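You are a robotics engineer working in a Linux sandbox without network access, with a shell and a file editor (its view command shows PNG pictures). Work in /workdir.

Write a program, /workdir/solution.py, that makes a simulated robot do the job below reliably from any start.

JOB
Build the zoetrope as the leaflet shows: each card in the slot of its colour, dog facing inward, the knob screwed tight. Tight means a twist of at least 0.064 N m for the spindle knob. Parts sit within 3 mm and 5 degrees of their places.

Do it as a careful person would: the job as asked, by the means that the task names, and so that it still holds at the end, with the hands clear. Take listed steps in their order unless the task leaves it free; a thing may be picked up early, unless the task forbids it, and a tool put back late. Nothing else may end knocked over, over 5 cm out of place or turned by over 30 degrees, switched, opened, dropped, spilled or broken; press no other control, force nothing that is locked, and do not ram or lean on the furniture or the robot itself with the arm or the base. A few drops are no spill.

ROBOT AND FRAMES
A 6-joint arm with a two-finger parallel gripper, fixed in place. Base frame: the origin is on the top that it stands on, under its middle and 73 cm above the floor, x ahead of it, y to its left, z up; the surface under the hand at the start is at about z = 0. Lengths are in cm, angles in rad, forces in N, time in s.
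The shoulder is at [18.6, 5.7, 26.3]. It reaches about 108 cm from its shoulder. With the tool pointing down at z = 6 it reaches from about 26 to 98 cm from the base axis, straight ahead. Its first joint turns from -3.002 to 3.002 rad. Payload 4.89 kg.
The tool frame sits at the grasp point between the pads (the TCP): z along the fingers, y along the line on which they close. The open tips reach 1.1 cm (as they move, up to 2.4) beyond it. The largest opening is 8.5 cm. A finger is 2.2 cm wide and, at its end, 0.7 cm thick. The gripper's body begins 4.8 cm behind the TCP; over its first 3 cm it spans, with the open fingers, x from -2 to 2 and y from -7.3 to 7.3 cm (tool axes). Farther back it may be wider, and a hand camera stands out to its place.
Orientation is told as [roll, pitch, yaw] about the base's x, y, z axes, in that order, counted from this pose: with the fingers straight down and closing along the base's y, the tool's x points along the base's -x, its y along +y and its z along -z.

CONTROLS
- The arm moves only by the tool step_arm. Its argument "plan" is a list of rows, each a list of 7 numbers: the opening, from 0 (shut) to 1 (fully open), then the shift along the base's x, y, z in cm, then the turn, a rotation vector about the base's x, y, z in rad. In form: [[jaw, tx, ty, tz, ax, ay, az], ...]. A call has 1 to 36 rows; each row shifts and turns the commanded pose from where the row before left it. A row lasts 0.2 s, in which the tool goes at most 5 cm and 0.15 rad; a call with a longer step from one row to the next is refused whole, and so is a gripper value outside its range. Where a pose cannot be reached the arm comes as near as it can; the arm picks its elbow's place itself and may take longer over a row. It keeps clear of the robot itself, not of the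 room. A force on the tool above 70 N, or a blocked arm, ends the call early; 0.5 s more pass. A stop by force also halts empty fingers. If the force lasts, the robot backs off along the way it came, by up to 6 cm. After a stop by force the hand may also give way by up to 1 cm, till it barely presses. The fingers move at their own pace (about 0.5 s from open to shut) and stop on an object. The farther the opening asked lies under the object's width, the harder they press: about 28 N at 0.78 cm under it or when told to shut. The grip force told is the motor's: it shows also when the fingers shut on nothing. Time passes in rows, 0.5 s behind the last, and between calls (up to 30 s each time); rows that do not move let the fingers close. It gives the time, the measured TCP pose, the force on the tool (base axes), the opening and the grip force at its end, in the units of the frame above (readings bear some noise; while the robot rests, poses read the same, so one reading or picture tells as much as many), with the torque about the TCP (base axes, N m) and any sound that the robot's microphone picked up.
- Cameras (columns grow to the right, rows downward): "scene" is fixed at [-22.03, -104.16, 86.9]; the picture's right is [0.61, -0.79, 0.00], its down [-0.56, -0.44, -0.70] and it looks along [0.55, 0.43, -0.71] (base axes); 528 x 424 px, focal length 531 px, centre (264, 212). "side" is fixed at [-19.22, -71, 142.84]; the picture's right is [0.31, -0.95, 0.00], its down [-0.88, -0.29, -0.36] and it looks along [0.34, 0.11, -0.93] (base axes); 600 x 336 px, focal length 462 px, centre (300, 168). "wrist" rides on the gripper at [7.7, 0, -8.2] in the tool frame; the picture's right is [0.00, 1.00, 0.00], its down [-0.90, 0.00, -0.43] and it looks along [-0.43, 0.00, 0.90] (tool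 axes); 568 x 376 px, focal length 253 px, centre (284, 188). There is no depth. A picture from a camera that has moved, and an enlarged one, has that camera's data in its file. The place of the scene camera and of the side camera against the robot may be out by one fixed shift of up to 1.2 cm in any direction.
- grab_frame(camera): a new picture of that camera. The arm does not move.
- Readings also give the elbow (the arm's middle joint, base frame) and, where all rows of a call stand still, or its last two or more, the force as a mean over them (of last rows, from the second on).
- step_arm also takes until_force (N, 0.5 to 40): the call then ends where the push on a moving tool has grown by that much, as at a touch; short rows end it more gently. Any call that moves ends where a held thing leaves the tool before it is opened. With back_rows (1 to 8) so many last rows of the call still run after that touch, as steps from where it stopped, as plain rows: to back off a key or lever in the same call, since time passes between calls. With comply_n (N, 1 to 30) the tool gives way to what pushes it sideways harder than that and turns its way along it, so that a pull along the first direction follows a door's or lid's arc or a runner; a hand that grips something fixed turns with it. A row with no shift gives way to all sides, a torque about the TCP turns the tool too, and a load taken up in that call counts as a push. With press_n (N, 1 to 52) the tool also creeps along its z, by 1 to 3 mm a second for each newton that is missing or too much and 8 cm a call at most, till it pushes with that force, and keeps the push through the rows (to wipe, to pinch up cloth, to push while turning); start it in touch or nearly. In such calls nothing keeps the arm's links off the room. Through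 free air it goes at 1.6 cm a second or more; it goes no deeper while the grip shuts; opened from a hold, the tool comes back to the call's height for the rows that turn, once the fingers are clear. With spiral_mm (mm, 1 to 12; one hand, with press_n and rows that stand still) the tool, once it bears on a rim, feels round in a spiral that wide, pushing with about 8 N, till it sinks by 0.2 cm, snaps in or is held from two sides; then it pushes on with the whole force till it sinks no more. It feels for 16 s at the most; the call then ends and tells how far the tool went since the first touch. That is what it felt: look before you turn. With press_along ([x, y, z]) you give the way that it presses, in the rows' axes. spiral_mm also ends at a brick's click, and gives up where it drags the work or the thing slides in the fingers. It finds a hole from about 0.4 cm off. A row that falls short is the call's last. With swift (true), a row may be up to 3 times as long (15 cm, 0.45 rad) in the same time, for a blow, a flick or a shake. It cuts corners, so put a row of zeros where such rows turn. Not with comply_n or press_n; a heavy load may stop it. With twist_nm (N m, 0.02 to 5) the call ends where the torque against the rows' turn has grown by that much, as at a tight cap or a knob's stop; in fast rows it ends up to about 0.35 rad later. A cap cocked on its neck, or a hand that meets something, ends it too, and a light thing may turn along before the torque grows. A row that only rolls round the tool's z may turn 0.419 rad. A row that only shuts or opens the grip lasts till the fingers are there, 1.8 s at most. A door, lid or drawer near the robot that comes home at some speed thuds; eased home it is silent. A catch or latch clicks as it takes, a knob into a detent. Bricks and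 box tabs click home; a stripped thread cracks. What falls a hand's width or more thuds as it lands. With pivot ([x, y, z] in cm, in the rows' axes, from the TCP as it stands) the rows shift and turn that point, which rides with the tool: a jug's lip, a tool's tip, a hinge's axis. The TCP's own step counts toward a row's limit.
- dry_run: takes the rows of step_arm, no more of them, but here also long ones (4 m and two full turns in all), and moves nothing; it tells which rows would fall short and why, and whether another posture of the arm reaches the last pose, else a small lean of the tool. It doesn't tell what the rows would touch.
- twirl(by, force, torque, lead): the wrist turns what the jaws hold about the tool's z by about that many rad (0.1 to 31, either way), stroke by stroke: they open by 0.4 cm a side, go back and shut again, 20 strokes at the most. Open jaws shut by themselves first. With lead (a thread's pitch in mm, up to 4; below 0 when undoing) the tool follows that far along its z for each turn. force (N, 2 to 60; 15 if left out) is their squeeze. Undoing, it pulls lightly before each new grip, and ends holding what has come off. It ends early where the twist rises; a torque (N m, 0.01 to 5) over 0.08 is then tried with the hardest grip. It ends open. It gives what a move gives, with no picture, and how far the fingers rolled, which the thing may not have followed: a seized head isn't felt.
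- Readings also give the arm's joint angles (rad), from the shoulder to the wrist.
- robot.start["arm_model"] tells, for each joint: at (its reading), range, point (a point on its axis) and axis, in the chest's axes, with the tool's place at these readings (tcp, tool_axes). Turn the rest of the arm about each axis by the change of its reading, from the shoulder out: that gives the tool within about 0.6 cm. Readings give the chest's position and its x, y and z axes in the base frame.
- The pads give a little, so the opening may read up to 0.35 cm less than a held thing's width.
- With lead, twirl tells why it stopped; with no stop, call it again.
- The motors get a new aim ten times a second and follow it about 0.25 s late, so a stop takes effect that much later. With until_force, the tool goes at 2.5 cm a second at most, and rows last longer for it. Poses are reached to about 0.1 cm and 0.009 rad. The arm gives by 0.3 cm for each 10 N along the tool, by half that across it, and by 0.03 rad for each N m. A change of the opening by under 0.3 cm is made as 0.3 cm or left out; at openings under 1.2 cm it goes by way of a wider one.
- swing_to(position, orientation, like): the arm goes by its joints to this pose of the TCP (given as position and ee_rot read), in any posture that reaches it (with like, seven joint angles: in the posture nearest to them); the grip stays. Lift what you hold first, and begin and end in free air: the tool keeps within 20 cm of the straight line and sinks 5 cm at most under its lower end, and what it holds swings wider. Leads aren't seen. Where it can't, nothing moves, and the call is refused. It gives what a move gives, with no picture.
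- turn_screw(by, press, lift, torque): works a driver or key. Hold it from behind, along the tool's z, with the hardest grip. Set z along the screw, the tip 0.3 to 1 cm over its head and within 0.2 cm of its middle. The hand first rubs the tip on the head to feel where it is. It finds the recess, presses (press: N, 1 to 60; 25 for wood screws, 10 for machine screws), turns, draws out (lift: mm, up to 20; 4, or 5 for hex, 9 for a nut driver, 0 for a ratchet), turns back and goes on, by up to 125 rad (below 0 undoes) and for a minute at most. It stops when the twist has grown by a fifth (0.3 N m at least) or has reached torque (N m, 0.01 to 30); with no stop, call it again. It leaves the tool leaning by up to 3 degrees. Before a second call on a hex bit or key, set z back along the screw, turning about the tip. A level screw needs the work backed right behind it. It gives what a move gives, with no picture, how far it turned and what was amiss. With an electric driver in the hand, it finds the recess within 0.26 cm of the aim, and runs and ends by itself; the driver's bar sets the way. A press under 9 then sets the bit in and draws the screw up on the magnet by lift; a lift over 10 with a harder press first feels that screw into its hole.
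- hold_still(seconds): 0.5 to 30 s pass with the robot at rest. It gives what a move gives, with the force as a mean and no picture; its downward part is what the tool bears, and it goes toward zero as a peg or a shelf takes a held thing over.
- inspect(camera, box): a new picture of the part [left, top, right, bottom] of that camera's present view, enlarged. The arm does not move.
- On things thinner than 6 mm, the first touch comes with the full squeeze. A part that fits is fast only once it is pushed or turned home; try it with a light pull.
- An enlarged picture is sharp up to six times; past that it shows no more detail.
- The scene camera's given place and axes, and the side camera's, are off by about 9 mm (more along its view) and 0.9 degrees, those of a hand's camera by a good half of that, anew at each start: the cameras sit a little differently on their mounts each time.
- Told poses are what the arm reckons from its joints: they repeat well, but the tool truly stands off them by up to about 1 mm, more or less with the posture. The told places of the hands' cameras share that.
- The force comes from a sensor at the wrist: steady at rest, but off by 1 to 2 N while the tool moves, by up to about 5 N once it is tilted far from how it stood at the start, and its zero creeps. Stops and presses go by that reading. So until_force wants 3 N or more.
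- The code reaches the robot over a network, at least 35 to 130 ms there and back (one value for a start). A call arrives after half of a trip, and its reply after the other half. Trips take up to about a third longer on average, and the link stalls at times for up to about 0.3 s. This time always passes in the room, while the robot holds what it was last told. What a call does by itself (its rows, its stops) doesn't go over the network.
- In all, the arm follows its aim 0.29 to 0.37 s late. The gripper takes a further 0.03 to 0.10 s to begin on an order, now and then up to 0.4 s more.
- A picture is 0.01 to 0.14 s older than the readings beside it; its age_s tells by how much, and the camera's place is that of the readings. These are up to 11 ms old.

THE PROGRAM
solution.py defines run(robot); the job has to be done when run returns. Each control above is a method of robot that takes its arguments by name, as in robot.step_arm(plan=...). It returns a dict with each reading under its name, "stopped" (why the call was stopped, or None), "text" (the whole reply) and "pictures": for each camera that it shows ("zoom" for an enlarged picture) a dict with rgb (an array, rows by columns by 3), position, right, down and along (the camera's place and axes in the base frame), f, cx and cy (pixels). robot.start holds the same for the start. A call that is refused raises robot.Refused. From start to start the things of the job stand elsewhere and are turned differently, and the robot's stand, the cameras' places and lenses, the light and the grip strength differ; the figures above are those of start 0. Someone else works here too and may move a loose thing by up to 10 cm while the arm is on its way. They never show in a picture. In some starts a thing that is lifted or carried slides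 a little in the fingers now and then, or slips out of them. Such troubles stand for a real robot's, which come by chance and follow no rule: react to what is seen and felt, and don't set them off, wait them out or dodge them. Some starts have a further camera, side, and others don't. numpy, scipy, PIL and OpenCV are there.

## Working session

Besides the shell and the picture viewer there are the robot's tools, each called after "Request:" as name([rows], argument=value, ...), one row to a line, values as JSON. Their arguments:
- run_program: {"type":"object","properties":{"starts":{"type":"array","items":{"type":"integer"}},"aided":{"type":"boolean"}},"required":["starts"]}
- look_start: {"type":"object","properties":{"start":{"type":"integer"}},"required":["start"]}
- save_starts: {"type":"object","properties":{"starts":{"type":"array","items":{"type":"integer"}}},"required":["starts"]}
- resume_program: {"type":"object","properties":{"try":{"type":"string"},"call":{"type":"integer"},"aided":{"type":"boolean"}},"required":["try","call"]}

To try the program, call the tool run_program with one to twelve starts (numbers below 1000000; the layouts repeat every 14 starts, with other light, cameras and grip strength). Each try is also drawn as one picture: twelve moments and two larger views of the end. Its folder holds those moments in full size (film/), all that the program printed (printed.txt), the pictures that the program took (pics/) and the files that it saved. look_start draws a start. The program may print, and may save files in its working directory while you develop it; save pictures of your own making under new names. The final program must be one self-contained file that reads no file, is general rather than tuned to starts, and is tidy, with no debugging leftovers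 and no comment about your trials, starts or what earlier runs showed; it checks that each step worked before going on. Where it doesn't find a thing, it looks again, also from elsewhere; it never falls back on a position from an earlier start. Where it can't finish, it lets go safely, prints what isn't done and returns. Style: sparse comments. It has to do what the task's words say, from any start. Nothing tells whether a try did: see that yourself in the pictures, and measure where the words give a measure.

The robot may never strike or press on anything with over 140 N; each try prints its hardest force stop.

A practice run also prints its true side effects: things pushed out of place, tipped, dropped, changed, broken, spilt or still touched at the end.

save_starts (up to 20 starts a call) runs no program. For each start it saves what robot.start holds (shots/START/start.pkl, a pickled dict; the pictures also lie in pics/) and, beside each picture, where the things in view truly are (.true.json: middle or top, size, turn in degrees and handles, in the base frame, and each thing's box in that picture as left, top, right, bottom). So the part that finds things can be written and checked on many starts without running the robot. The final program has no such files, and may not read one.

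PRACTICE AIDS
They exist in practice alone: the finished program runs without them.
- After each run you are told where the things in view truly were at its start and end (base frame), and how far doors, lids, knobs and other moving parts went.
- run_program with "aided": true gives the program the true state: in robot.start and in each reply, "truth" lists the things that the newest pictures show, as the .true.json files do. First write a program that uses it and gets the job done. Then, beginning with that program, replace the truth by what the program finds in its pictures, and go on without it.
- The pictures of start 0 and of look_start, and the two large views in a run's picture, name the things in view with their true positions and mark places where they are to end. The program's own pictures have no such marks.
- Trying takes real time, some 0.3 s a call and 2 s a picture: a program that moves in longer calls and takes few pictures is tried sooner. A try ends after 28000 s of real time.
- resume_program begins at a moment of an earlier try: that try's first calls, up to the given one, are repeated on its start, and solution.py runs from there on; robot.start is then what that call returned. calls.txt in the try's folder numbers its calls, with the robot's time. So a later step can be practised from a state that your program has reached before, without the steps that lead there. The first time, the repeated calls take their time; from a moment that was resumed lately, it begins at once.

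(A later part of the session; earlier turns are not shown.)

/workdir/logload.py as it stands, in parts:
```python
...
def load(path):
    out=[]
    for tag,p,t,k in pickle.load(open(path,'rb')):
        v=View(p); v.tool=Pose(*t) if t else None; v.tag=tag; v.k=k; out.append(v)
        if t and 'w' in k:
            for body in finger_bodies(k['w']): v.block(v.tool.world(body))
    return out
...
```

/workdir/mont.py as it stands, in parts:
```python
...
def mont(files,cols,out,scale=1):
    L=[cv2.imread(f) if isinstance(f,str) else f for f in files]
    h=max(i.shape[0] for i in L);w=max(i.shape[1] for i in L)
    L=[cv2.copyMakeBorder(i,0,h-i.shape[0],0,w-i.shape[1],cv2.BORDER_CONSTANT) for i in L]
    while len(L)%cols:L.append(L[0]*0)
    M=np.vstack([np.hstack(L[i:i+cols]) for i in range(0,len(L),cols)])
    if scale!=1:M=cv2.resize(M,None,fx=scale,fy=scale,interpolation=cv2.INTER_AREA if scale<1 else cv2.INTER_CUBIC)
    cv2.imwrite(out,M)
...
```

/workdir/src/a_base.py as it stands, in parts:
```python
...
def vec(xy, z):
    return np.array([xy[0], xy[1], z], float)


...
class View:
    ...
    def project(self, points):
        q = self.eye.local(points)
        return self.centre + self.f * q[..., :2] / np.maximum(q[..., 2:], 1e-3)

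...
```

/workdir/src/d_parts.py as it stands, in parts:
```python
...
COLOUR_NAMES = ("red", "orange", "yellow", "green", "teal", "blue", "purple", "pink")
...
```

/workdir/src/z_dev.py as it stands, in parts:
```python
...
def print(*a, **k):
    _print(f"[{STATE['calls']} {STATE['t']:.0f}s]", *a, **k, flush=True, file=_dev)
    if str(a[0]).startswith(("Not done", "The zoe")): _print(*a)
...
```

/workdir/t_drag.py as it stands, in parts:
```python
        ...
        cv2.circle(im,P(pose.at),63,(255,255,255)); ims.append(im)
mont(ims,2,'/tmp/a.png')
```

```bash
cd /workdir; sed -n 1,340p src/f_build.py
```

```text
SURVEY_HEIGHT, LOOK_HEIGHT = 34.0, 22.0
ROLLS = np.linspace(-2.85, 2.85, 21)
LEANS = (0.0, 0.12, 0.24, 0.36, 0.45, 0.52)
FLAT = (1, 1, 0, 0, 0, 0)
PROBES = np.array([(0.0, 0.0)] * 2 + [size * heading(a * PI / 3) for size in (0.09, 0.17) for a in (0, 3, 1, 4, 2, 5)])


def grip_pose(part, point, yaw, lean=0.0):
    """The tool gripping a part whose underside is at `point`, leaning in the plane of the pads."""
    axes = attitude(yaw, heading(yaw) * lean)
    corner = 0.0 if part is WASHER else max(0.0, 1.1 * math.sin(abs(lean)) - (0.5 if part is KNOB else 0.0))
    return Pose(point + UP * (part.tips + corner) - axes[:, 2] * tip_reach(part.width), axes)


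class Builder:
    def __init__(self, robot):
        self.robot, self.arm = robot, Arm(robot)
        self.bench = self.foot = self.wheel = None
        self.part = self.held = self.origin = None
        self.top, self.brought = 9.7, set()
        self.knob_on, self.turned, self.tight = False, 0.0, False

    # Moving about

    def lowest(self, tool):
        """The height of the lowest point of the fingers and what they hold."""
        points = box((-1.1, 1.1), (0.0,), (2.45,))
        if self.part:
            points = np.vstack([points, self.held.world(self.part.hull())])
        return float(tool.world(points)[:, 2].min())

    def clear(self, tool):
        """A pose, raised if need be to pass over everything, even if the held part slides."""
        return raised(tool, max(0.0, self.top + 1.3 + (self.part.tall - self.part.tips if self.part else 0.0) - self.lowest(tool)))

    def within_reach(self, tool):
        """A pose to look from, shifted as far as the arm needs."""
        arm, (yaw, lean) = self.arm, yaw_and_lean(tool.axes)
        for back in (0.0, 2.0, 4.0, 6.0, 9.0, 12.0, 0.0):
            xy = tool.at[:2] - back * arm.strain(tool.at)
            pose = arm.pose(xy, tool.at[2], arm.roll(xy, yaw), lean)
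            if arm.can_reach([pose]):
                break
        return pose

    def headroom(self, tools):
        if self.bench is None or self.bench.walls is None:
            return 0.0
        points = hand_points(max(self.arm.opening, self.arm.width))
        if self.part:
            points = np.vstack([points, self.held.world(self.part.hull())])
        return self.bench.headroom(np.vstack([tool.world(points) for tool in tools]))

    def travel(self, goal):
        arm, above = self.arm, self.clear(goal)
        arm.rise(self.clear(arm.tool).at[2])
        lift = self.headroom(arm.path(above, 2.0)) if norm(goal.at[:2] - arm.tool.at[:2]) > 8 else 0.0
        if lift and arm.can_reach([raised(arm.tool, lift), raised(above, lift)]):
            print("   lift", lift)
            arm.rise(arm.tool.at[2] + lift)
            above = raised(above, lift)
        arm.go(above, 2.5 if self.part else 4.0)
        if above.at[2] > goal.at[2] + 0.05 and not arm.sink(goal.at[2], 0.5, 7.0):
            raise Trouble("the hand met something on its way down")

    def obstacles(self, xy, spare):
        points = self.bench.obstacles(xy, spare)
        return np.vstack([points, self.wheel.world(drum(7.9, 2.0, 2.0))]) if self.wheel else points

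    def choose(self, options):
        """The cheapest of (cost, poses) that the arm can run through."""
        for _, poses in sorted(options, key=lambda option: option[0])[:40]:
            if self.arm.can_reach([way for pose in poses for way in (self.clear(pose), pose)]):
                return poses
        return None

    # Finding things

    def find_foot(self):
        arm = self.arm
        views = [View(picture) for picture in self.robot.start["pictures"].values()]
        arm.come_forward(SURVEY_HEIGHT)
        for angle in (-0.7, 0.0, -1.2, 0.6, 1.2):
            seen = [sighting for view in views for sighting in spot_foot(view, arm.axis, 100)]
            for _, pose in sorted(seen, key=lambda a: -sum(score for score, b in seen if norm(a[1].at - b.at) < 6))[:3]:
                self.foot = pose
                if self.refind_foot(SURVEY_HEIGHT):
                    return
            views = []
            for roll in (-2.1, 0.0, 2.1):
                arm.move(arm.pose(arm.axis + 48 * heading(angle), SURVEY_HEIGHT + 4, roll))
                views.append(arm.look())
            views += self.fixed_views()
        raise Trouble("the foot is nowhere to be seen")

    def fixed_views(self):
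        cameras = [name for name in self.robot.start["pictures"] if name != "wrist"]
        return [View(self.robot.grab_frame(camera=name)["pictures"][name]) for name in cameras]

    def refind_foot(self, z=LOOK_HEIGHT + 4):
        for roll in (0.0, 2.1, -2.1):
            view = self.overlook(self.foot.at, z, roll)
            seen = spot_turntable(view, self.foot.at, 20, TURNTABLE_SEAT) if self.wheel else spot_foot(view, self.foot.at, 20)
            if seen:
                self.foot = standing(seen[0][1].at)
                self.wheel = self.wheel and seen[0][1]
                return True
        return False

    def calibrate(self):
        """Finds how the hand camera sits, from pictures of the foot taken from all round."""
        arm, foot, mount, views = self.arm, self.foot, self.arm.mount, []
        for roll, z, aside in ((0, 26, 0), (0, 12.5, 0), (1.4, 12.5, 0), (1.4, 30, 10), (1.4, 30, -10), (2.8, 26, 0), (2.8, 12.5, 0),
                               (-1.4, 30, 10), (-1.4, 30, -10), (-1.4, 12.5, 0), (-2.8, 12.5, 0)):
            yaw = arm.mid_yaw(foot.at) + roll
            xy = foot.at[:2] + 2 * heading(yaw) + aside * heading(yaw + PI / 2)
            self.travel(self.within_reach(arm.pose(xy, z, arm.roll(xy, yaw))))
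            views.append(arm.look(foot.world(drum(8.2, 0, 1))))
            if not any(norm(pose.at - foot.at) < 3 for _, pose in spot_foot(views[-1], foot.at, 14)):
                raise Trouble("the foot has moved")

        def placed(x):
            for view in views:
                view.eye = view.tool * mount.nudged(x[:6])
            return Pose(foot.at + vec(x[6:8], 0), np.diag([1 + x[8], 1 + x[8], 1]))

        x = np.zeros(9)
        for reach in (1.5, 0.7, 0.3, 0.15, 0.1):
            pose = placed(x)
            marks = [trace(view, pose, foot_shape(view.eye.at - pose.at), reach) for view in views]

            def misfits(d):
                moved = placed(d)
                return [edge_misfit(view, moved, m) for view, m in zip(views, marks)]

            x = solve(lambda d: np.concatenate(misfits(d)), x, [0.5] * 3 + [0.01] * 3 + [2, 2, 0.005], max(reach / 3, 0.02))
        if min(np.sum(np.abs(r) < 0.15) / max(m[3], 1) for r, m in zip(misfits(x), marks)) < 0.7:
            raise Trouble("the pictures of the foot do not agree")
        arm.mount, self.foot = mount.nudged(x[:6]), standing(placed(x).at)

    def prepare(self):
        if self.foot is None or not self.refind_foot():
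            self.find_foot()
        self.calibrate()
        self.bench = Bench(self.foot.at)
        self.survey()

    def survey(self):
        for roll in (-2.35, -0.8, 0.8, 2.35):
            self.note(self.overlook(self.foot.at, SURVEY_HEIGHT, roll))
        for view in self.fixed_views():
            self.note(view)

    def note(self, view):
        """Records the loose parts that a picture shows."""
        for z in (1.0, 4.0, SPINDLE_TOP + 1.5):
            view.block(self.foot.world(drum(1.8, z, 0.0)))
        if self.wheel:
            view.block(self.wheel.world(drum(8.0, 0.0, self.top - TURNTABLE_SEAT if self.top > 10 else 2.0)))
        return self.bench.note(view)

    def overlook(self, xy, z=LOOK_HEIGHT, roll=0.0):
        """A wide picture of a place, from above it or as near as the arm gets."""
        arm, xy = self.arm, np.array(xy[:2])
        start = self.bench.inward(xy) if self.bench else xy
        home = arm.axis + 58 * heading(float(np.clip(bearing(start - arm.axis), -1.2, 1.2)))
        for at in np.linspace(start, home, 2 + int(norm(home - start) / 3)):
            pose = arm.pose(at, z, roll if norm(at - xy) < 5 else arm.roll(at, bearing(xy - at) + roll / 5))
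            if arm.can_reach([pose]):
                break
        if not self.part:
            arm.opening = FULL_OPENING
        lifted = raised(pose, self.headroom([pose]))
        self.travel(lifted if lifted.at[2] > z and arm.can_reach([lifted]) else pose)
        return self.look()

    def look(self, points=None):
        view = self.arm.look(points)
        if self.part:
            view.block((self.arm.tool * self.held).world(self.part.hull(0.25)))
        return view

    def search(self, part):
        """Looks about until a part is sighted: by its fellows, round the foot, then farther out."""
        fellows = list(filter(None, map(self.bench.best, CARDS))) if part in CARDS else []
        for pose in fellows:
            self.note(self.overlook(pose.world([0, 7 * np.sign(pose.local(self.foot.at)[1]), 0]), LOOK_HEIGHT + 4))
            if self.bench.best(part):
                return
        self.bench.false = []
        self.survey()
        for distance in (20, 36):
            for angle in np.arange(8) * PI / 4 + bearing(self.arm.outward(self.foot.at)):
                xy = self.foot.at[:2] + distance * heading(angle)
                if not self.bench.best(part) and self.bench.openness(xy, 9) > 0.45:
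                    self.note(self.overlook(xy, 30.0, self.arm.roll(xy, angle)))
        if not self.bench.best(part):
            raise Trouble(f"the {part.name} is nowhere to be seen")

    def locate(self, part):
        """Where a loose part stands now, to within a few millimetres."""
        for _ in range(6):
            if not self.bench.best(part):
                self.search(part)
            guess = self.bench.best(part)
            for side in (1, -1):
                if part in CARDS:
                    view = self.overlook(guess.world([0, 7 * side * np.sign(guess.local(self.foot.at)[1]), 0]), LOOK_HEIGHT + 2)
                else:
                    view = self.overlook(guess.at, LOOK_HEIGHT, 1.0 - side)
                self.bench.forget(part, guess)
                near = [s[2] for s in self.note(view) if s[0] is part and norm(s[2].at - guess.at) < 13]
                if near:
                    return min(near, key=lambda pose: norm(pose.at - guess.at))
        raise Trouble(f"the {part.name} is not where it seemed to be")

    def measure(self, part, rough):
        """The exact pose of a round part under the hand, or None if it is not there."""
        view = self.look(rough.world(part.hull(1.0)))
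        if part is TURNTABLE:
            match, rough = dial(view, rough)
            rough = likeliest(view, part.shape, [rough.nudged([x, y, 0, 0, 0, a]) for x, y, a in grid((0.4, 0.1), (0.4, 0.1), (0.08, 0.02))])
            pose, quality = fit([view], part.shape, rough, (1, 1, 0.03, 0, 0, 0.1), (0.2, 0.1, 0.06))
            return pose if match > 0.7 and quality > 0.5 else None
        results = {}
        for kind in (COLLAR, KNOB) if part in (COLLAR, KNOB) else (part,):
            guess = likeliest(view, kind.shape, [rough.nudged([x, y, 0, 0, 0, 0]) for x, y in grid((0.8, 0.08), (0.8, 0.08))])
            results[kind] = fit([view], kind.shape, guess, FLAT, (0.3, 0.15, 0.1))
        kind = max(results, key=lambda k: results[k][1])
        pose, quality = results[kind]
        if kind is not part and quality > 0.55:
            self.bench.rule_out(part, pose)
        return pose if kind is part and quality > 0.55 else None

    def measure_stand(self):
        """Measures the foot, or the turntable on it, under the hand; tells whether it is there."""
        if self.wheel:
            pose = self.measure(TURNTABLE, self.wheel)
        else:
            view = self.look(self.foot.world(drum(7.5, 0, 1)))
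            pose, quality = fit([view], foot_shape, self.foot, FLAT, (0.8, 0.4, 0.2, 0.1))
            pose = pose if quality > 0.6 else None
        if pose:
            self.foot, self.wheel = standing(pose.at), self.wheel and pose
        return pose is not None

    def view_stand(self, pose_for):
        """Takes the hand to `pose_for()` and measures the stand from there, finding it anew if it has moved."""
        for _ in range(3):
            self.travel(pose_for())
            if self.measure_stand():
                return
            if not self.refind_foot():
                break
        raise Trouble("the foot is not to be made out")

    # Taking and holding

    def leanings(self, spots, leans=LEANS):
        """For each lean, those (point, yaw) at which it helps the arm, with the lean's sign."""
        helps = [heading(yaw) @ self.arm.strain(point) for point, yaw in spots]
        for lean in leans:
            yield [(*spot, math.copysign(lean, way)) for spot, way in zip(spots, helps) if not lean or abs(way) > 0.85]

    def plan_grip(self, part, pose, leans=LEANS):
        """The grip on a round part that is in reach and keeps the hand clearest."""
        arm, hand = self.arm, hand_points(part.width + 2.2)
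        obstacles = self.obstacles(pose.at, part.radius + (2.7 if part is WASHER else 1.2))
        spots = [(pose.at, yaw) for yaw in arm.mid_yaw(pose.at) + ROLLS]
        if part is RING:
            spots = [(pose.at + vec(7.15 * heading(a), 0), a + side) for a in np.arange(24) * PI / 12 for side in (PI / 2, -PI / 2)]
        for choices in self.leanings(spots, leans):
            options = []
            for point, yaw, lean in choices:
                grip = grip_pose(part, point, yaw, lean)
                cost = 0.05 * abs(arm.roll(point, yaw)) + 0.3 * max(0, 34 - arm.radius(point)) + 3 * max(lean, 0)
                options.append((cost - clearance(grip, hand, obstacles), [grip]))
            chosen = self.choose(sorted(options, key=lambda option: option[0])[:6])
            if chosen:
                return chosen[0]
        return None

    def take(self, part, pose, grip):
        """Goes down on a part from above its grip, shuts the jaws and lifts it."""
        arm = self.arm
        arm.trim(raised(grip, part.tall - part.tips + (1.6 if part is TURNTABLE else 0.9)))
        if not arm.sink(grip.at[2], 0.3, 5.0):
            raise Trouble(f"the fingers met something on the way to the {part.name}")
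        if not max(part.width - 0.4, 0.15) < arm.jaws(0.0) < part.width + 0.25:
            raise Trouble(f"the jaws shut to {arm.width} cm, which is not the {part.name}")
        self.held = arm.tool.inverse() * pose
        self.held.at[1] = grip.local(pose.at)[1]
        self.part, self.origin = part, pose
        self.bench.forget(part, pose, 2.5)
        arm.rise(arm.tool.at[2] + 2, 0.5)
        arm.rise(self.clear(arm.tool).at[2], 2.0)
        self.check_hold()

    def holds(self):
        return self.part is not None and self.arm.width > max(self.part.width - 0.6, 0.15)

    def check_hold(self):
        if not self.holds():
            raise Trouble("it slipped out of the fingers")

    def pick(self, part):
        arm = self.arm
        for _ in range(8 if part is TURNTABLE else 4):
            rough = self.locate(part)
            grip = self.plan_grip(part, rough)
            too_far = not grip and part is TURNTABLE
            if too_far:
                grip = self.plan_grip(part, standing(rough.at[:2] - 6.1 * arm.outward(rough.at), SLOT_TOP - 0.5), LEANS + (0.64, 0.76))
            if not grip:
                raise Trouble(f"the {part.name} is out of reach")
            arm.opening = 0.0 if too_far else part.width + 2.2
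            self.travel(raised(grip, 9.0 if part.radius > 5 else 5.5))
            pose = self.measure(part, rough)
            if pose:
                grip = Pose(grip.at + vec(pose.at - rough.at, 0), grip.axes)
                if not too_far:
                    return self.take(part, pose, grip)
                self.draw_near(pose, grip)
        raise Trouble(f"the {part.name} is not to be made out from close by")

    def draw_near(self, pose, over_rim):
        """Slides the turntable toward the robot, the clearest way, with the fingertips pressed on its rim."""
        arm, obstacles = self.arm, self.obstacles(pose.at, TURNTABLE.radius + 1.2)
        bodies = np.vstack([hand_points(0.0), over_rim.local(pose.world(drum(TURNTABLE.radius, 0.0, 0.0)))])
        ways = [vec(-4.0 * heading(bearing(arm.outward(pose.at)) + a), 0) for a in sorted(np.linspace(-1.35, 1.35, 9), key=abs)]
        way = min(ways, key=lambda d: sum(crowding(Pose(over_rim.at + k * d, over_rim.axes), bodies, obstacles) / k for k in (1, 2)))
        self.travel(over_rim)
        arm.sink(over_rim.at[2] - 1.5, 0.1, 3.0)
        arm.shift(way, 0.3, press_n=4.0, press_along=[0.0, 0.0, -1.0])
        self.bench.move(TURNTABLE, pose, Pose(pose.at + way, pose.axes))

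    def measure_hold(self, knocked=False):
        """Measures how the held part sits in the fingers."""
```

```bash
cd /workdir; sed -n 341,700p src/f_build.py
```

```text
        self.check_hold()
        part, pose = self.part, self.arm.tool * self.held
        view = self.arm.look(np.vstack([raised(pose, dz).world(part.hull(0.6)) for dz in (0.0, part.tips - part.tall)]))
        held = fit_held_card(view, part, self.held, knocked) if part in CARDS else fit_hold(view, part, self.held)
        if not held:
            raise Trouble(f"the {part.name} is not to be made out in the fingers")
        self.held = held

    def holding(self, pose):
        """The tool's pose that puts the held part at `pose`."""
        return pose * self.held.inverse()

    def underside(self):
        return float((self.arm.tool * self.held).at[2])

    def lower(self, z, step, force):
        """Lowers the held part's underside to a height; tells whether nothing was met."""
        free = self.arm.sink(self.arm.tool.at[2] + z - self.underside(), step, force)
        self.check_hold()
        return free

    def release(self):
        arm, self.part = self.arm, None
        arm.jaws(arm.width + 1.3)
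        arm.rise(arm.tool.at[2] + 2.5, 1.0)
        arm.rise(self.clear(arm.tool).at[2])

    def recover(self):
        """Puts back what the hand holds and takes the hand up."""
        arm, part = self.arm, self.origin and self.part
        try:
            arm.jaws(arm.opening)
            if part and self.holds():
                self.travel(self.holding(raised(self.origin, 2.0)))
                arm.trim(self.holding(raised(self.origin, 2.0)))
                self.lower(self.origin.at[2] - 0.3, 0.1, 5.0)
        except Trouble as trouble:
            print(f"  while putting back: {trouble}")
        if part:
            self.bench.move(part, self.origin, standing(arm.tool.world(self.held.at), part.rest, self.origin.yaw))
        self.release()

    # The spindle

    def plan_placing(self, z, rolls=ROLLS[1:-1], liked=0.0):
        """The yaw of the held part over the spindle that is in reach and keeps the hand clearest."""
        arm, hand = self.arm, hand_points(self.part.width + 1.3)
        obstacles = self.obstacles(self.foot.at, 8.5)
        plain = self.holding(standing(self.foot.at, z))
        options = []
        for roll in rolls:
            tool = swung(plain, self.foot.at, roll - arm.roll(self.foot.at, yaw_and_lean(plain.axes)[0]))
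            options.append((0.2 * abs(roll - liked) - clearance(tool, hand, obstacles), [tool]))
        chosen = self.choose(options)
        if not chosen:
            raise Trouble("the foot is out of reach")
        return (chosen[0] * self.held).yaw

    def over_spindle(self, yaw, aside=(0.0, 0.0)):
        """Brings the held part just above the spindle's tip."""
        def tool(z):
            return self.holding(standing(self.foot.at[:2] + aside, z, yaw))

        if self.part is TURNTABLE:
            self.travel(tool(SPINDLE_TOP + 1.5))
        else:
            self.view_stand(lambda: tool(SPINDLE_TOP + 2.0))
        self.measure_hold()
        self.arm.trim(tool(SPINDLE_TOP + 1.2))
        self.arm.trim(tool(SPINDLE_TOP + 0.4))

    def thread(self, part, seat):
        """Slides a part down the spindle."""
        self.pick(part)
        yaw = self.plan_placing(seat, liked=-2.5 if part is TURNTABLE else 0.0)
        for aside in PROBES[:4 if part is TURNTABLE else None]:
            self.over_spindle(yaw, aside)
            landed = (self.lower(SPINDLE_TOP - 0.8, 0.1, 8.0) and self.lower(seat + 0.5, 0.4, 10.0)
                      and not self.lower(seat - 1.0, 0.08, 5.0))
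            if landed and abs(self.underside() - seat) < (0.6 if part is WASHER else 0.35):
                break
            print(f"  the {part.name} stopped {self.underside() - seat:.1f} cm above its seat")
        else:
            raise Trouble(f"the {part.name} does not go on")
        if part is TURNTABLE:
            self.wheel = standing(self.foot.at, seat, (self.arm.tool * self.held).yaw)
        self.release()

    def threaded(self, part, seat):
        """Whether a part is seen to be on the spindle."""
        for roll in (0.0, 2.0):
            self.view_stand(lambda: self.arm.pose(self.foot.at, 17.0, roll))
            pose = self.measure(part, raised(self.foot, seat) if part is not TURNTABLE else self.wheel or raised(self.foot, seat))
            if pose and norm(pose.at[:2] - self.foot.at[:2]) < 0.25:
                self.wheel = pose if part is TURNTABLE else self.wheel
                return True
        return False

    def fit_knob(self):
        arm = self.arm
        if self.knob_on and self.threaded(KNOB, KNOB_SEAT + 0.4):
            grip = grip_pose(KNOB, vec(self.foot.at, KNOB_SEAT), arm.mid_yaw(self.foot.at) + 2.6)
            arm.opening = KNOB.width + 1.3
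            self.travel(raised(grip, 3.5))
            arm.trim(raised(grip, 3.5))
            if not arm.sink(grip.at[2], 0.3, 5.0):
                raise Trouble("the fingers met something on the way to the knob")
            arm.jaws(0.0)
            self.part, self.held = KNOB, arm.tool.inverse() * raised(self.foot, KNOB_SEAT)
        else:
            self.turned = 0.0
            self.pick(KNOB)
            self.over_spindle(self.plan_placing(SPINDLE_TOP, liked=2.6))
            if self.lower(SPINDLE_TOP - 0.8, 0.08, 5.0):
                raise Trouble("the knob missed the spindle")
        self.knob_on, self.origin = True, None
        self.screw()

    def stroke(self, angle, step, **options):
        """Turns the hand clockwise about the spindle; gives how far it got."""
        arm, before = self.arm, yaw_and_lean(self.arm.tool.axes)[0]
        rows = max(1, min(36, int(angle / step)))
        arm.follow([swung(arm.aim, self.foot.at, -step * k) for k in range(1, rows + 1)], **options)
        return (before - yaw_and_lean(arm.tool.axes)[0] + 0.3) % (2 * PI) - 0.3

    def screw(self):
        arm, limit = self.arm, self.turned + 70
        while self.turned < limit:
            room = arm.roll(arm.tool.at, yaw_and_lean(arm.tool.axes)[0]) + 2.5
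            if room > 0.5:
                self.turned += self.stroke(room, 0.14, press_n=3.0, press_along=[0.0, 0.0, -1.0], twist_nm=0.08)
                self.check_hold()
                if arm.reply["stopped"] and self.tighten():
                    break
                continue
            self.part = None
            arm.jaws(KNOB.width + 1.3)
            arm.trim(arm.pose(self.foot.at, arm.tool.at[2], 2.6))
            arm.jaws(0.0)
            self.part = KNOB
            self.check_hold()
        else:
            raise Trouble("the knob does not get tight")
        print("turned", self.turned, self.underside())
        if self.turned < 20:
            raise Trouble("the knob binds before it is home")
        self.tight = True
        self.release()

    def tighten(self):
        """Turns on gently until the knob is home; tells whether it holds the twist asked for."""
        twists = []
        while len(twists) < 9 and not (len(twists) > 1 and min(twists[-2:]) > 0.17):
            self.stroke(0.04, 0.04)
            twists.append(self.arm.reply["torque"][2])
        print("twists", twists)
        return np.mean(twists[-3:]) > 1.5 * TIGHT

    # Cards

    def measure_card(self, card, rough):
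        """The exact pose of a card, from a picture of either face, or None if it is not there."""
        arm, views = self.arm, []
        yaw = rough.yaw + (PI if abs(arm.roll(rough.at, rough.yaw)) > PI / 2 else 0)
        for choices in self.leanings([(rough.at, yaw)]):
            planned = self.choose([(0, [grip_pose(card, rough.at + vec(2.2 * heading(yaw) + 3.3 * side * heading(yaw + PI / 2), 12.0 - card.tips), yaw, lean)
                                        for side in (1, -1)]) for _, _, lean in choices])
            if planned:
                break
        else:
            raise Trouble(f"the {card.name} is out of reach")
        arm.opening = 2.4
        for tool in planned:
            self.travel(tool)
            views.append(arm.look(rough.world(box((-4, 4), (-1.5, 1.5), (2, CARD_TALL)))))
        pose = fit_card(card, views, rough)
        if not pose:
            return None
        light = {}
        for view in views:
            side = np.sign(pose.local(view.eye.at)[1])
            face = pose.world(box(np.linspace(-2, 2, 7), (side * CARD_THICK / 2,), np.linspace(2.5, 5.8, 7)))
            light[side] = np.percentile(view.sample(view.project(face))[:, 1], 70)
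        if len(light) < 2 or max(light.values()) < 1.5 * min(light.values()):
            return None
        pose = pose if light[1] > light[-1] else pose.nudged([0, 0, 0, 0, 0, PI])
        return Pose(pose.at, turn(UP * pose.yaw) @ turn([0.0, -math.asin(pose.axes[2, 0]), 0.0]))

    def plan_card(self, card, pose, place):
        """A grip on a card with which the arm can both take it and set it in."""
        for choices in self.leanings([(pose.at, pose.yaw), (pose.at, pose.yaw + PI)]):
            options = []
            for _, yaw, lean in choices:
                grip = grip_pose(card, pose.world(UP * card.tips) - UP * card.tips, yaw, lean)
                poses = [grip, raised(grip, self.top + 4.2 - pose.at[2]), place * pose.inverse() * grip]
                options.append((max(abs(self.arm.roll(p.at, yaw_and_lean(p.axes)[0])) for p in poses), poses))
            chosen = self.choose([option for option in options if option[0] < self.arm.roll_limit - 0.05])
            if chosen:
                return chosen[0]
        return None

    def view_wheel(self, axes=None, z=16.0):
        """Measures the turntable with the camera about over its middle."""
        def tool():
            pose = self.clear(Pose(UP * z, self.arm.pose(self.foot.at, 0).axes if axes is None else axes))
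            eye, ray = pose.world(self.arm.mount.at), pose.axes @ [-0.15, 0.0, 1.0]
            return self.within_reach(Pose(pose.at + vec(self.foot.at - eye + ray * (eye[2] - TURNTABLE_SEAT) / ray[2], 0), pose.axes))

        self.view_stand(tool)

    def spin(self, k):
        """Turns the turntable a little by its rim at an empty slot."""
        arm = self.arm
        self.view_wheel()
        place = self.wheel * slot(k)
        yaw = place.yaw + (PI if abs(arm.roll(place.at, place.yaw)) > PI / 2 else 0)
        grip = Pose(vec(place.world([0, -0.1, 0]), TURNTABLE_SEAT + 1.3 + tip_reach(2.0)), attitude(yaw))
        arm.opening = 3.6
        self.travel(raised(grip, 1.5))
        arm.trim(raised(grip, 1.5))
        if not arm.sink(grip.at[2], 0.3, 5.0) or abs(arm.jaws(1.8) - 1.9) > 0.4:
            raise Trouble("the fingers did not get hold of the turntable's rim")
        angle = math.copysign(0.36, arm.roll(place.at, yaw))
        arm.follow([swung(arm.aim, self.foot.at, angle * t) for t in np.linspace(0.1, 1, 10)], until_force=12.0)
        self.wheel = swung(self.wheel, self.foot.at, angle)
        self.release()
        self.view_wheel()

    def set_card(self, k):
        arm, card = self.arm, CARDS[k]
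        self.top = TURNTABLE_SEAT + SLOT_FLOOR + CARD_TALL
        for tried in range(4):
            on_wheel = card in self.brought and not tried
            pose = self.measure_card(card, self.wheel * slot(k) if on_wheel else self.locate(card))
            grip = pose and self.plan_card(card, pose, self.wheel * slot(k))
            if grip:
                break
            if pose:
                self.spin(k)
        else:
            raise Trouble(f"found no way to take the {card.name}")
        arm.opening = 2.0
        self.travel(raised(grip, card.tall - card.tips + 1.0))
        self.take(card, pose, grip)
        mouth = TURNTABLE_SEAT + SLOT_TOP
        for tried, (x, y) in enumerate(PROBES[:10]):
            self.view_wheel(self.holding(self.wheel * slot(k)).axes)
            self.measure_hold(knocked=tried > 0)
            place = (self.wheel * slot(k)).nudged([1.5 * x, y, 0, 0, 0, 0])
            arm.trim(self.clear(self.holding(place)))
            self.brought.add(card)
            if self.lower(mouth + 0.7, 0.5, 4.0):
                arm.trim(self.holding(raised(place, SLOT_TOP - SLOT_FLOOR + 0.6)))
                if self.lower(mouth - 0.85, 0.1, 7.0) and self.lower(place.at[2] - 1.0, 0.1, 4.0):
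                    continue
            if self.underside() > mouth - 0.75:
                self.measure_hold()
            if self.underside() < mouth - 0.75:
                return self.release()
            print(f"  the {card.name} stopped {self.underside() - place.at[2]:.1f} cm above its seat")
        raise Trouble(f"the {card.name} does not go in")

    def card_stands(self, k):
        """Whether a card is seen to be in its slot."""
        def seated(pose):
            print("   card check", k, pose and np.round(place.local(pose.at), 2))
            return pose is not None and norm(pose.at - place.at) < 0.4 and norm(rotvec(pose.axes @ place.axes.T)) < 0.08

        card, yaw = CARDS[k], (self.wheel * slot(k)).yaw
        if card not in self.brought:
            return False
        self.view_wheel(attitude(yaw + (PI if abs(self.arm.roll(self.foot.at, yaw)) > PI / 2 else 0)))
        place = self.wheel * slot(k)
        return seated(fit_card(card, [self.look(place.world(card.hull(1.0)))], place)) or seated(self.measure_card(card, place))

    # Ring

    def set_ring(self):
        arm = self.arm
        self.view_wheel()
        self.pick(RING)
        self.measure_hold()
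        yaw = self.plan_placing(RING_SEAT)
        self.travel(self.holding(standing(self.foot.at, self.top + 1.5, yaw)))
        self.measure_hold()
        arm.trim(self.holding(standing(self.foot.at, self.top + 0.6, yaw)))
        self.lower(RING_SEAT - 0.3, 0.08, 4.0)
        print("ring at", self.underside())
        self.top = RING_SEAT + RING.tall + 0.8
        self.release()

    def ring_sits(self):
        self.view_wheel(z=24.0)
        seat = raised(self.foot, RING_SEAT)
        pose, quality = fit([self.look(seat.world(RING.hull(1.0)))], ring_shape, seat, (1, 1, 0.5, 0.05, 0.05, 0), (0.8, 0.4, 0.2, 0.1))
        print("   ring check", np.round(pose.at - seat.at, 2), np.round(np.degrees(pose.axes[:2, 2]), 1), quality)
        return quality > 0.5 and norm(pose.at - seat.at) < 0.35

    def attempt(self, name, step, check, *arguments):
        """Tries a step until it is seen to be done; tells whether it is."""
        for _ in range(4):
            try:
                try:
                    step(*arguments)
                except Trouble as trouble:
                    print(f"Trouble with {name}: {trouble}")
                    self.recover()
                if check(*arguments):
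                    return True
            except Trouble as trouble:
                print(f"Trouble with {name}: {trouble}")
        return False

    def build(self):
        steps = [("the foot", self.prepare, lambda: self.bench is not None),
                 ("the collar", self.thread, self.threaded, COLLAR, FOOT_TOP),
                 ("the first washer", self.thread, self.threaded, WASHER, COLLAR_TOP),
                 ("the turntable", self.thread, self.threaded, TURNTABLE, TURNTABLE_SEAT),
                 ("the second washer", self.thread, self.threaded, WASHER, HUB_TOP),
                 ("the knob", self.fit_knob, lambda: self.tight),
                 *[(f"the {card.name}", self.set_card, self.card_stands, k) for k, card in enumerate(CARDS)],
                 ("the ring", self.set_ring, self.ring_sits)]
        for done, step in enumerate(steps):
            if not self.attempt(*step):
                print("Not done:", ", ".join(name for name, *_ in steps[done:]))
                break
        else:
            print("The zoetrope is built.")
        self.arm.rise(LOOK_HEIGHT + 4)


def run(robot):
    Builder(robot).build()
```

```bash
cd /workdir; cat src/z_dev.py; cat src/x_probe.py; cat src/x_drop.py; cat res.py; cat logload.py; cat sub.py
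```

```text
# ---- development logging ----
import pickle, inspect as _inspect, time as _time
np.set_printoptions(precision=2, suppress=True, linewidth=200)
LOG, STATE = [], {"calls": 0, "t": 0, "truth": {}}
_print = print
_dev = open("dev.txt", "w")
def print(*a, **k):
    _print(f"[{STATE['calls']} {STATE['t']:.0f}s]", *a, **k, flush=True, file=_dev)
    if str(a[0]).startswith(("Not done", "The zoe")): _print(*a)
class Spy:
    def __init__(s, robot): s.robot = robot; s.start = robot.start; s.Refused = robot.Refused
    def __getattr__(s, n):
        f = getattr(s.robot, n)
        def g(**k):
            r = f(**k); STATE["calls"] += 1; STATE["t"] = r.get("time_s", STATE["t"])
            for t in r.get("truth", []): STATE["truth"].setdefault(t["name"], {})
            if "truth" in r and r.get("pictures"): STATE["last"] = r["truth"]
            extra = [l for l in r["text"].split("\n") if n == "step_arm" and not l.startswith(("time_s", "position", "ee_rot", "wrist_force", "mean force", "torque", "width", "finger_force", "joint", "elbow", "chest", "truth"))]
            if STATE["calls"] > 1500 + STATE.get("extra", 0): raise RuntimeError("too long")
            if extra: print("   !", [e[:70] for e in extra], r["position"], "F", r["wrist_force"], "w", r["width"])
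            return r
        return g
_look = Arm.look
def look(self, points=None):
    v = _look(self, points); v.call = STATE["calls"]
    v.entry = dict(w=self.width, call=v.call, truth=STATE.get("last"), fits=[])
    tag = "/".join(f.function for f in _inspect.stack(0)[1:5] if f.function not in ("look", "g", "wrapped"))
    LOG.append((tag, dict(rgb=v.rgb, f=v.f, cx=v.centre[0] + .5, cy=v.centre[1] + .5, position=v.eye.at, right=v.eye.axes[:, 0], down=v.eye.axes[:, 1], along=v.eye.axes[:, 2]), (v.tool.at, v.tool.axes), v.entry))
    return v
Arm.look = look
_fit = fit
def fit(views, shape, guess, spread, reaches):
    p, q = _fit(views, shape, guess, spread, reaches)
    for v in views:
        v.entry["fits"].append((q, np.vstack([p.world(o[0]) for o in shape(p.local(v.eye.at))])))
    print("     fit", shape.__name__, p.at, f"q={q:.2f}")
    return p, q
def wrap_method(name, after=None):
    f = getattr(Builder, name)
    def wrapped(self, *a, **k):
        before = self.held
        if not after: print(" >", name, *[getattr(x, "name", getattr(x, "at", x)) for x in a if not callable(x)])
        r = f(self, *a, **k)
        if after: after(self, before, r, a)
        return r
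    setattr(Builder, name, wrapped)
_recover = Builder.recover
def recover(self):
    part = self.part
    _recover(self)
    if part:
        self.overlook(self.arm.tool.at)
        for t in STATE.get("last", []):
            if norm(np.array(t["centre"][:2]) - self.arm.tool.at[:2]) < 16: print("   NOTE after", part.name, "|", t["name"], t["centre"], t["tilt"]) if (t["tilt"] > 1 or part.name.split()[-1] in t["name"] and "card" not in t["name"]) else 0
Builder.recover = recover
def _held(self, before, r, a):
    d = before.inverse() * self.held
    print("     hold change", self.held.at - before.at, np.degrees(rotvec(self.held.axes @ before.axes.T)), "w", self.arm.width)
    LOG[-1][3]["held"] = (self.held.at, self.held.axes); LOG[-1][3]["held0"] = (before.at, before.axes); LOG[-1][3]["part"] = self.part.name
    if STATE.get("last"):
        p = self.arm.tool * self.held
        mid = p.world([0, 0, {"turntable": 1.4}.get(self.part.name, self.part.tall / 2)])
        t = min(STATE["last"], key=lambda t: norm(t["centre"] - mid)); print("     truth", t["name"], t["centre"] - mid, "tilt", t["tilt"], "mine", round(np.degrees(math.acos(min(1, p.axes[2, 2]))), 1))
for n in ("thread", "fit_knob", "set_card", "set_ring", "search", "survey", "refind_foot", "draw_near", "spin", "recover", "take"): wrap_method(n)
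wrap_method("threaded", lambda s, b, r, a: print("   threaded", a[0].name, r))
wrap_method("measure_hold", _held)
wrap_method("lower", lambda s, b, r, a: print("     lower", np.round(a[0], 2), r, round(s.underside(), 2), s.arm.force))
wrap_method("locate", lambda s, b, r, a: print("   located", a[0].name, r.at, round(np.degrees(r.yaw))))
wrap_method("plan_grip", lambda s, b, r, a: print("   grip", r and (r.at, round(s.arm.roll(r.at, yaw_and_lean(r.axes)[0]), 2), yaw_and_lean(r.axes)[1])))
wrap_method("calibrate", lambda s, b, r, a: print("   calibrated", s.foot.at, s.arm.mount.at))
def run(robot):
    t0 = _time.process_time()
    try: Builder(Spy(robot)).build()
    except Exception:
        import traceback; print(traceback.format_exc()); _print("CRASH")
    finally:
        print("cpu", round(_time.process_time() - t0))
        pickle.dump(LOG, open("log.pkl", "wb"))

STATE["extra"] = 4000
def set_card(self, k):
    arm, card = self.arm, CARDS[k]
    self.top = TURNTABLE_SEAT + SLOT_FLOOR + CARD_TALL
    for _ in range(3):
        pose = self.measure_card(card, self.locate(card))
        grip = pose and self.plan_card(card, pose, self.wheel * slot(k))
        if grip: break
        if pose: self.spin(k)
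    arm.opening = 2.0
    self.travel(raised(grip, card.tall - card.tips + 1.0))
    self.take(card, pose, grip)
    mouth = TURNTABLE_SEAT + SLOT_TOP
    force = (4.0, 8.0)[k % 2]
    for x, y in [(0, y) for y in (-0.2, -0.14, -0.07, 0, 0.07, 0.14, 0.2)] + [(x, 0) for x in (-0.3, -0.2, -0.1, 0.1, 0.2, 0.3)] + [(0, 0)]:
        self.view_wheel(self.holding(self.wheel * slot(k)).axes)
        self.measure_hold(knocked=True)
        base = self.wheel * slot(k)
        place = base.nudged([x, y, 0, 0, 0, 0])
        arm.trim(self.clear(self.holding(place)))
        self.lower(mouth + 0.7, 0.5, 4.0)
        arm.trim(self.holding(raised(place, SLOT_TOP - SLOT_FLOOR + 0.6)))
        p0 = base.inverse() * arm.tool * self.held
        free = self.lower(mouth - 0.8, 0.1, force)
        p1 = base.inverse() * arm.tool * self.held
        print("PROBE", k, force, x, y, "IN " if free else "out", p0.at, p1.at, np.degrees(rotvec(p1.axes)), round(self.underside(), 2))
    self.lower(place.at[2] - 1.0, 0.1, 4.0)
    self.release()
    if k == 3: raise RuntimeError("enough")
Builder.set_card = set_card

STATE["extra"] = 4000
_rng = np.random.default_rng(5)
def set_card(self, k):
    arm, card = self.arm, CARDS[k]
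    self.top = 12.5
    pose = self.measure_card(card, self.locate(card))
    grip = self.plan_card(card, pose, pose)
    arm.opening = 2.0
    self.travel(raised(grip, card.tall - card.tips + 1.0))
    self.take(card, pose, grip)
    d = heading(bearing(self.foot.at - pose.at) + _rng.uniform(-0.7, 0.7)) * _rng.uniform(0.3, 7)
    arm.move(Pose(arm.tool.at + vec(d, -2.9), turn(UP * _rng.uniform(-0.3, 0.3)) @ arm.tool.axes))
    arm.jaws(1.0); self.part = None
    xy = arm.tool.at[:2].copy()
    for roll in (0.0, 2.1, -2.1):
        self.overlook(xy, LOOK_HEIGHT, roll); LOG[-1][3]["drop"] = (k, xy, pose.at)
    if k == 7: raise RuntimeError("enough")
Builder.set_card = set_card
Builder.card_stands = lambda s, k: True
def fit_knob(self): self.tight = True
Builder.fit_knob = fit_knob
# usage: res.py run 'body'  -> solution.py = dev build + a harness that restores the calibration of that run and runs body with b = Builder
from logload import *
import subprocess,re
run,body=sys.argv[1:3]
V=load(f'runs/{run}/log.pkl'); v=[v for v in V if v.tag.startswith('overlook/survey')][0]
m=v.tool.inverse()*v.eye
foot=re.search(r'calibrated \[(.*?)\]',open(f'runs/{run}/dev.txt').read()).group(1).split()
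subprocess.run('./mk.sh')
open('solution.py','a').write(f'''

def run(robot):
    robot = Spy(robot)
    robot.start = dict(robot.start); robot.start["pictures"] = {{"wrist": robot.grab_frame(camera="wrist")["pictures"]["wrist"], "scene": robot.grab_frame(camera="scene")["pictures"]["scene"]}}
    robot.start.setdefault("arm_model", {{"point": [[6.0, 0, 0]], "axis": [0, [0.9435, -0.3313, 0.0]], "tcp": [2.83, -49.46, 9.27], "range": [[-3.05433, 3.05433]]}})
    b = Builder(robot); arm = b.arm
    arm.mount = Pose({m.at.tolist()}, np.array({m.axes.tolist()}))
    b.foot = standing(({foot[0]}, {foot[1]}))
    def wheel_on():
        b.top = 12.5; b.wheel = standing(b.foot.at, TURNTABLE_SEAT); b.refind_foot(); b.view_wheel()
    def survey():
        b.bench = Bench(b.foot.at); b.survey()
    def truth(name):
        b.arm.look()
        for t in STATE.get("last", []):
            if name in t["name"]: print("   NOTE", t["name"], t["centre"], t["yaw"], t["tilt"])
    try:
'''+''.join('        '+l+'\n' for l in body.split('\n'))+'''    except Exception:
        import traceback; print(traceback.format_exc()); _print("CRASH")
    finally:
        pickle.dump(LOG, open("log.pkl", "wb"))
''')
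import pickle,sys,os,json,glob
for f in ('a_base','b_arm','c_fit','d_parts','e_spot'): exec(open(f'/workdir/src/{f}.py').read())
from mont import mont
np.set_printoptions(precision=3,suppress=True,linewidth=150)
def load(path):
    out=[]
    for tag,p,t,k in pickle.load(open(path,'rb')):
        v=View(p); v.tool=Pose(*t) if t else None; v.tag=tag; v.k=k; out.append(v)
        if t and 'w' in k:
            for body in finger_bodies(k['w']): v.block(v.tool.world(body))
    return out
def draw(v,pose,outline,im=None,col=(255,255,0),gain=1.5):
    im=np.clip(v.rgb[...,::-1]*gain,0,255).astype(np.uint8).copy() if im is None else im
    for o in outline:
        for p in v.project(pose.world(o[0])): cv2.circle(im,tuple((np.clip(p,-999,9999)*16).round().astype(int).tolist()),14,col,-1,cv2.LINE_AA,4)
    return im
def sub(f,a,b):
    s=open(f).read(); assert s.count(a)==1,(f,a,s.count(a)); open(f,'w').write(s.replace(a,b))
def between(f,a,b,new):
    s=open(f).read(); assert s.count(a)==1,(a,s.count(a)); i=s.index(a); j=s.index(b,i+1); open(f,'w').write(s[:i]+new+s[j:])
A='src/a_base.py';B='src/b_arm.py';C='src/c_fit.py';D='src/d_parts.py';E='src/e_spot.py';F='src/f_build.py';Z='src/z_dev.py'
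```

```bash
cd /workdir; cat mont.py; cat > t_fall.py <<'EOF'
from logload import *
def drops():
    for s in (54,61,62):
        V=[v for v in load(f'runs/034_start{s}/log.pkl') if 'drop' in v.k]
        for i in range(0,len(V)-2,3):
            k,xy,origin=V[i].k['drop']
            ts=[t for t in V[i+2].k['truth'] if 'card' in t['name']]
            yield s,k,xy,origin,V[i:i+3],ts
if __name__=='__main__':
    ims=[]
    for s,k,xy,origin,vs,ts in drops():
        t=[t for t in ts if COLOUR_NAMES[k] in t['name'] or str(k+1) in t['name']]
        print(s,k,xy,origin,t)
EOF
python t_fall.py
```

```text
import sys,cv2,numpy as np
def mont(files,cols,out,scale=1):
    L=[cv2.imread(f) if isinstance(f,str) else f for f in files]
    h=max(i.shape[0] for i in L);w=max(i.shape[1] for i in L)
    L=[cv2.copyMakeBorder(i,0,h-i.shape[0],0,w-i.shape[1],cv2.BORDER_CONSTANT) for i in L]
    while len(L)%cols:L.append(L[0]*0)
    M=np.vstack([np.hstack(L[i:i+cols]) for i in range(0,len(L),cols)])
    if scale!=1:M=cv2.resize(M,None,fx=scale,fy=scale,interpolation=cv2.INTER_AREA if scale<1 else cv2.INTER_CUBIC)
    cv2.imwrite(out,M)
if __name__=='__main__':
    mont(sys.argv[4:],int(sys.argv[1]),sys.argv[3],float(sys.argv[2]))
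54 0 [ 48.14 -18.51] [ 44.069 -14.546   1.653] []
54 1 [ 67.26 -25.03] [ 67.808 -25.008   1.62 ] []
54 2 [37.8  -8.26] [37.553 -7.726  1.635] []
54 3 [ 73.77 -31.42] [ 76.814 -27.917   1.596] []
61 0 [ 27.05 -48.07] [ 29.334 -42.813   1.573] []
61 1 [ 29.58 -69.58] [ 29.839 -70.172   1.557] []
61 2 [ 34.33 -35.56] [ 34.721 -35.066   1.57 ] []
61 3 [ 29.97 -77.32] [ 34.505 -78.372   1.613] []
61 4 [ 25.4  -40.08] [ 29.775 -34.813   1.608] []
61 6 [ 27.14 -76.53] [ 29.524 -78.127   1.57 ] []
61 7 [ 33.87 -43.55] [ 34.379 -43.061   1.536] []
62 0 [ 28.68 -44.65] [ 24.998 -40.25    1.599] []
62 1 [ 34.39 -75.89] [ 34.38  -76.552   1.629] []
62 3 [ 38.79 -84.03] [ 38.859 -84.819   1.596] []
62 5 [ 34.93 -75.23] [ 39.348 -76.875   1.577] []
62 6 [ 33.65 -77.61] [ 33.864 -84.514   1.614] []
62 7 [ 31.38 -44.08] [ 29.807 -41.634   1.64 ] []
```

```bash
cd /workdir; cat > t_fall2.py <<'EOF'
from t_fall import *
ims=[]
for s,k,xy,origin,vs,ts in drops():
    if not ims: print(ts[:3])
    v=vs[0]
    c=v.project(vec(xy,2)).round().astype(int)
    im=np.clip(v.rgb[...,::-1]*1.3,0,255).astype(np.uint8)
    im=cv2.copyMakeBorder(im,120,120,120,120,cv2.BORDER_CONSTANT)[c[1]:c[1]+240,c[0]:c[0]+240]
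    im=cv2.resize(im,None,fx=1.35,fy=1.35,interpolation=cv2.INTER_CUBIC)
    cv2.putText(im,f'{s} {COLOUR_NAMES[k]}',(4,16),0,0.55,(255,255,255),2); ims.append(im)
mont(ims,5,'/tmp/a.png')
EOF
python t_fall2.py
```

```text
[{'name': 'picture card', 'centre': [48.9, -15.4, 1.8], 'size': [5.0, 0.3, 7.8], 'yaw': 6.0, 'tilt': 90, 'foot_top_z': [0.0, 3.6]}, {'name': 'picture card', 'centre': [67.8, -25.0, 5.5], 'size': [5.0, 0.3, 7.8], 'yaw': -50.0, 'tilt': 0, 'foot_top_z': [1.6, 9.4]}, {'name': 'picture card', 'centre': [37.6, -7.7, 5.5], 'size': [5.0, 0.3, 7.8], 'yaw': -14.0, 'tilt': 0, 'foot_top_z': [1.6, 9.4]}]
```

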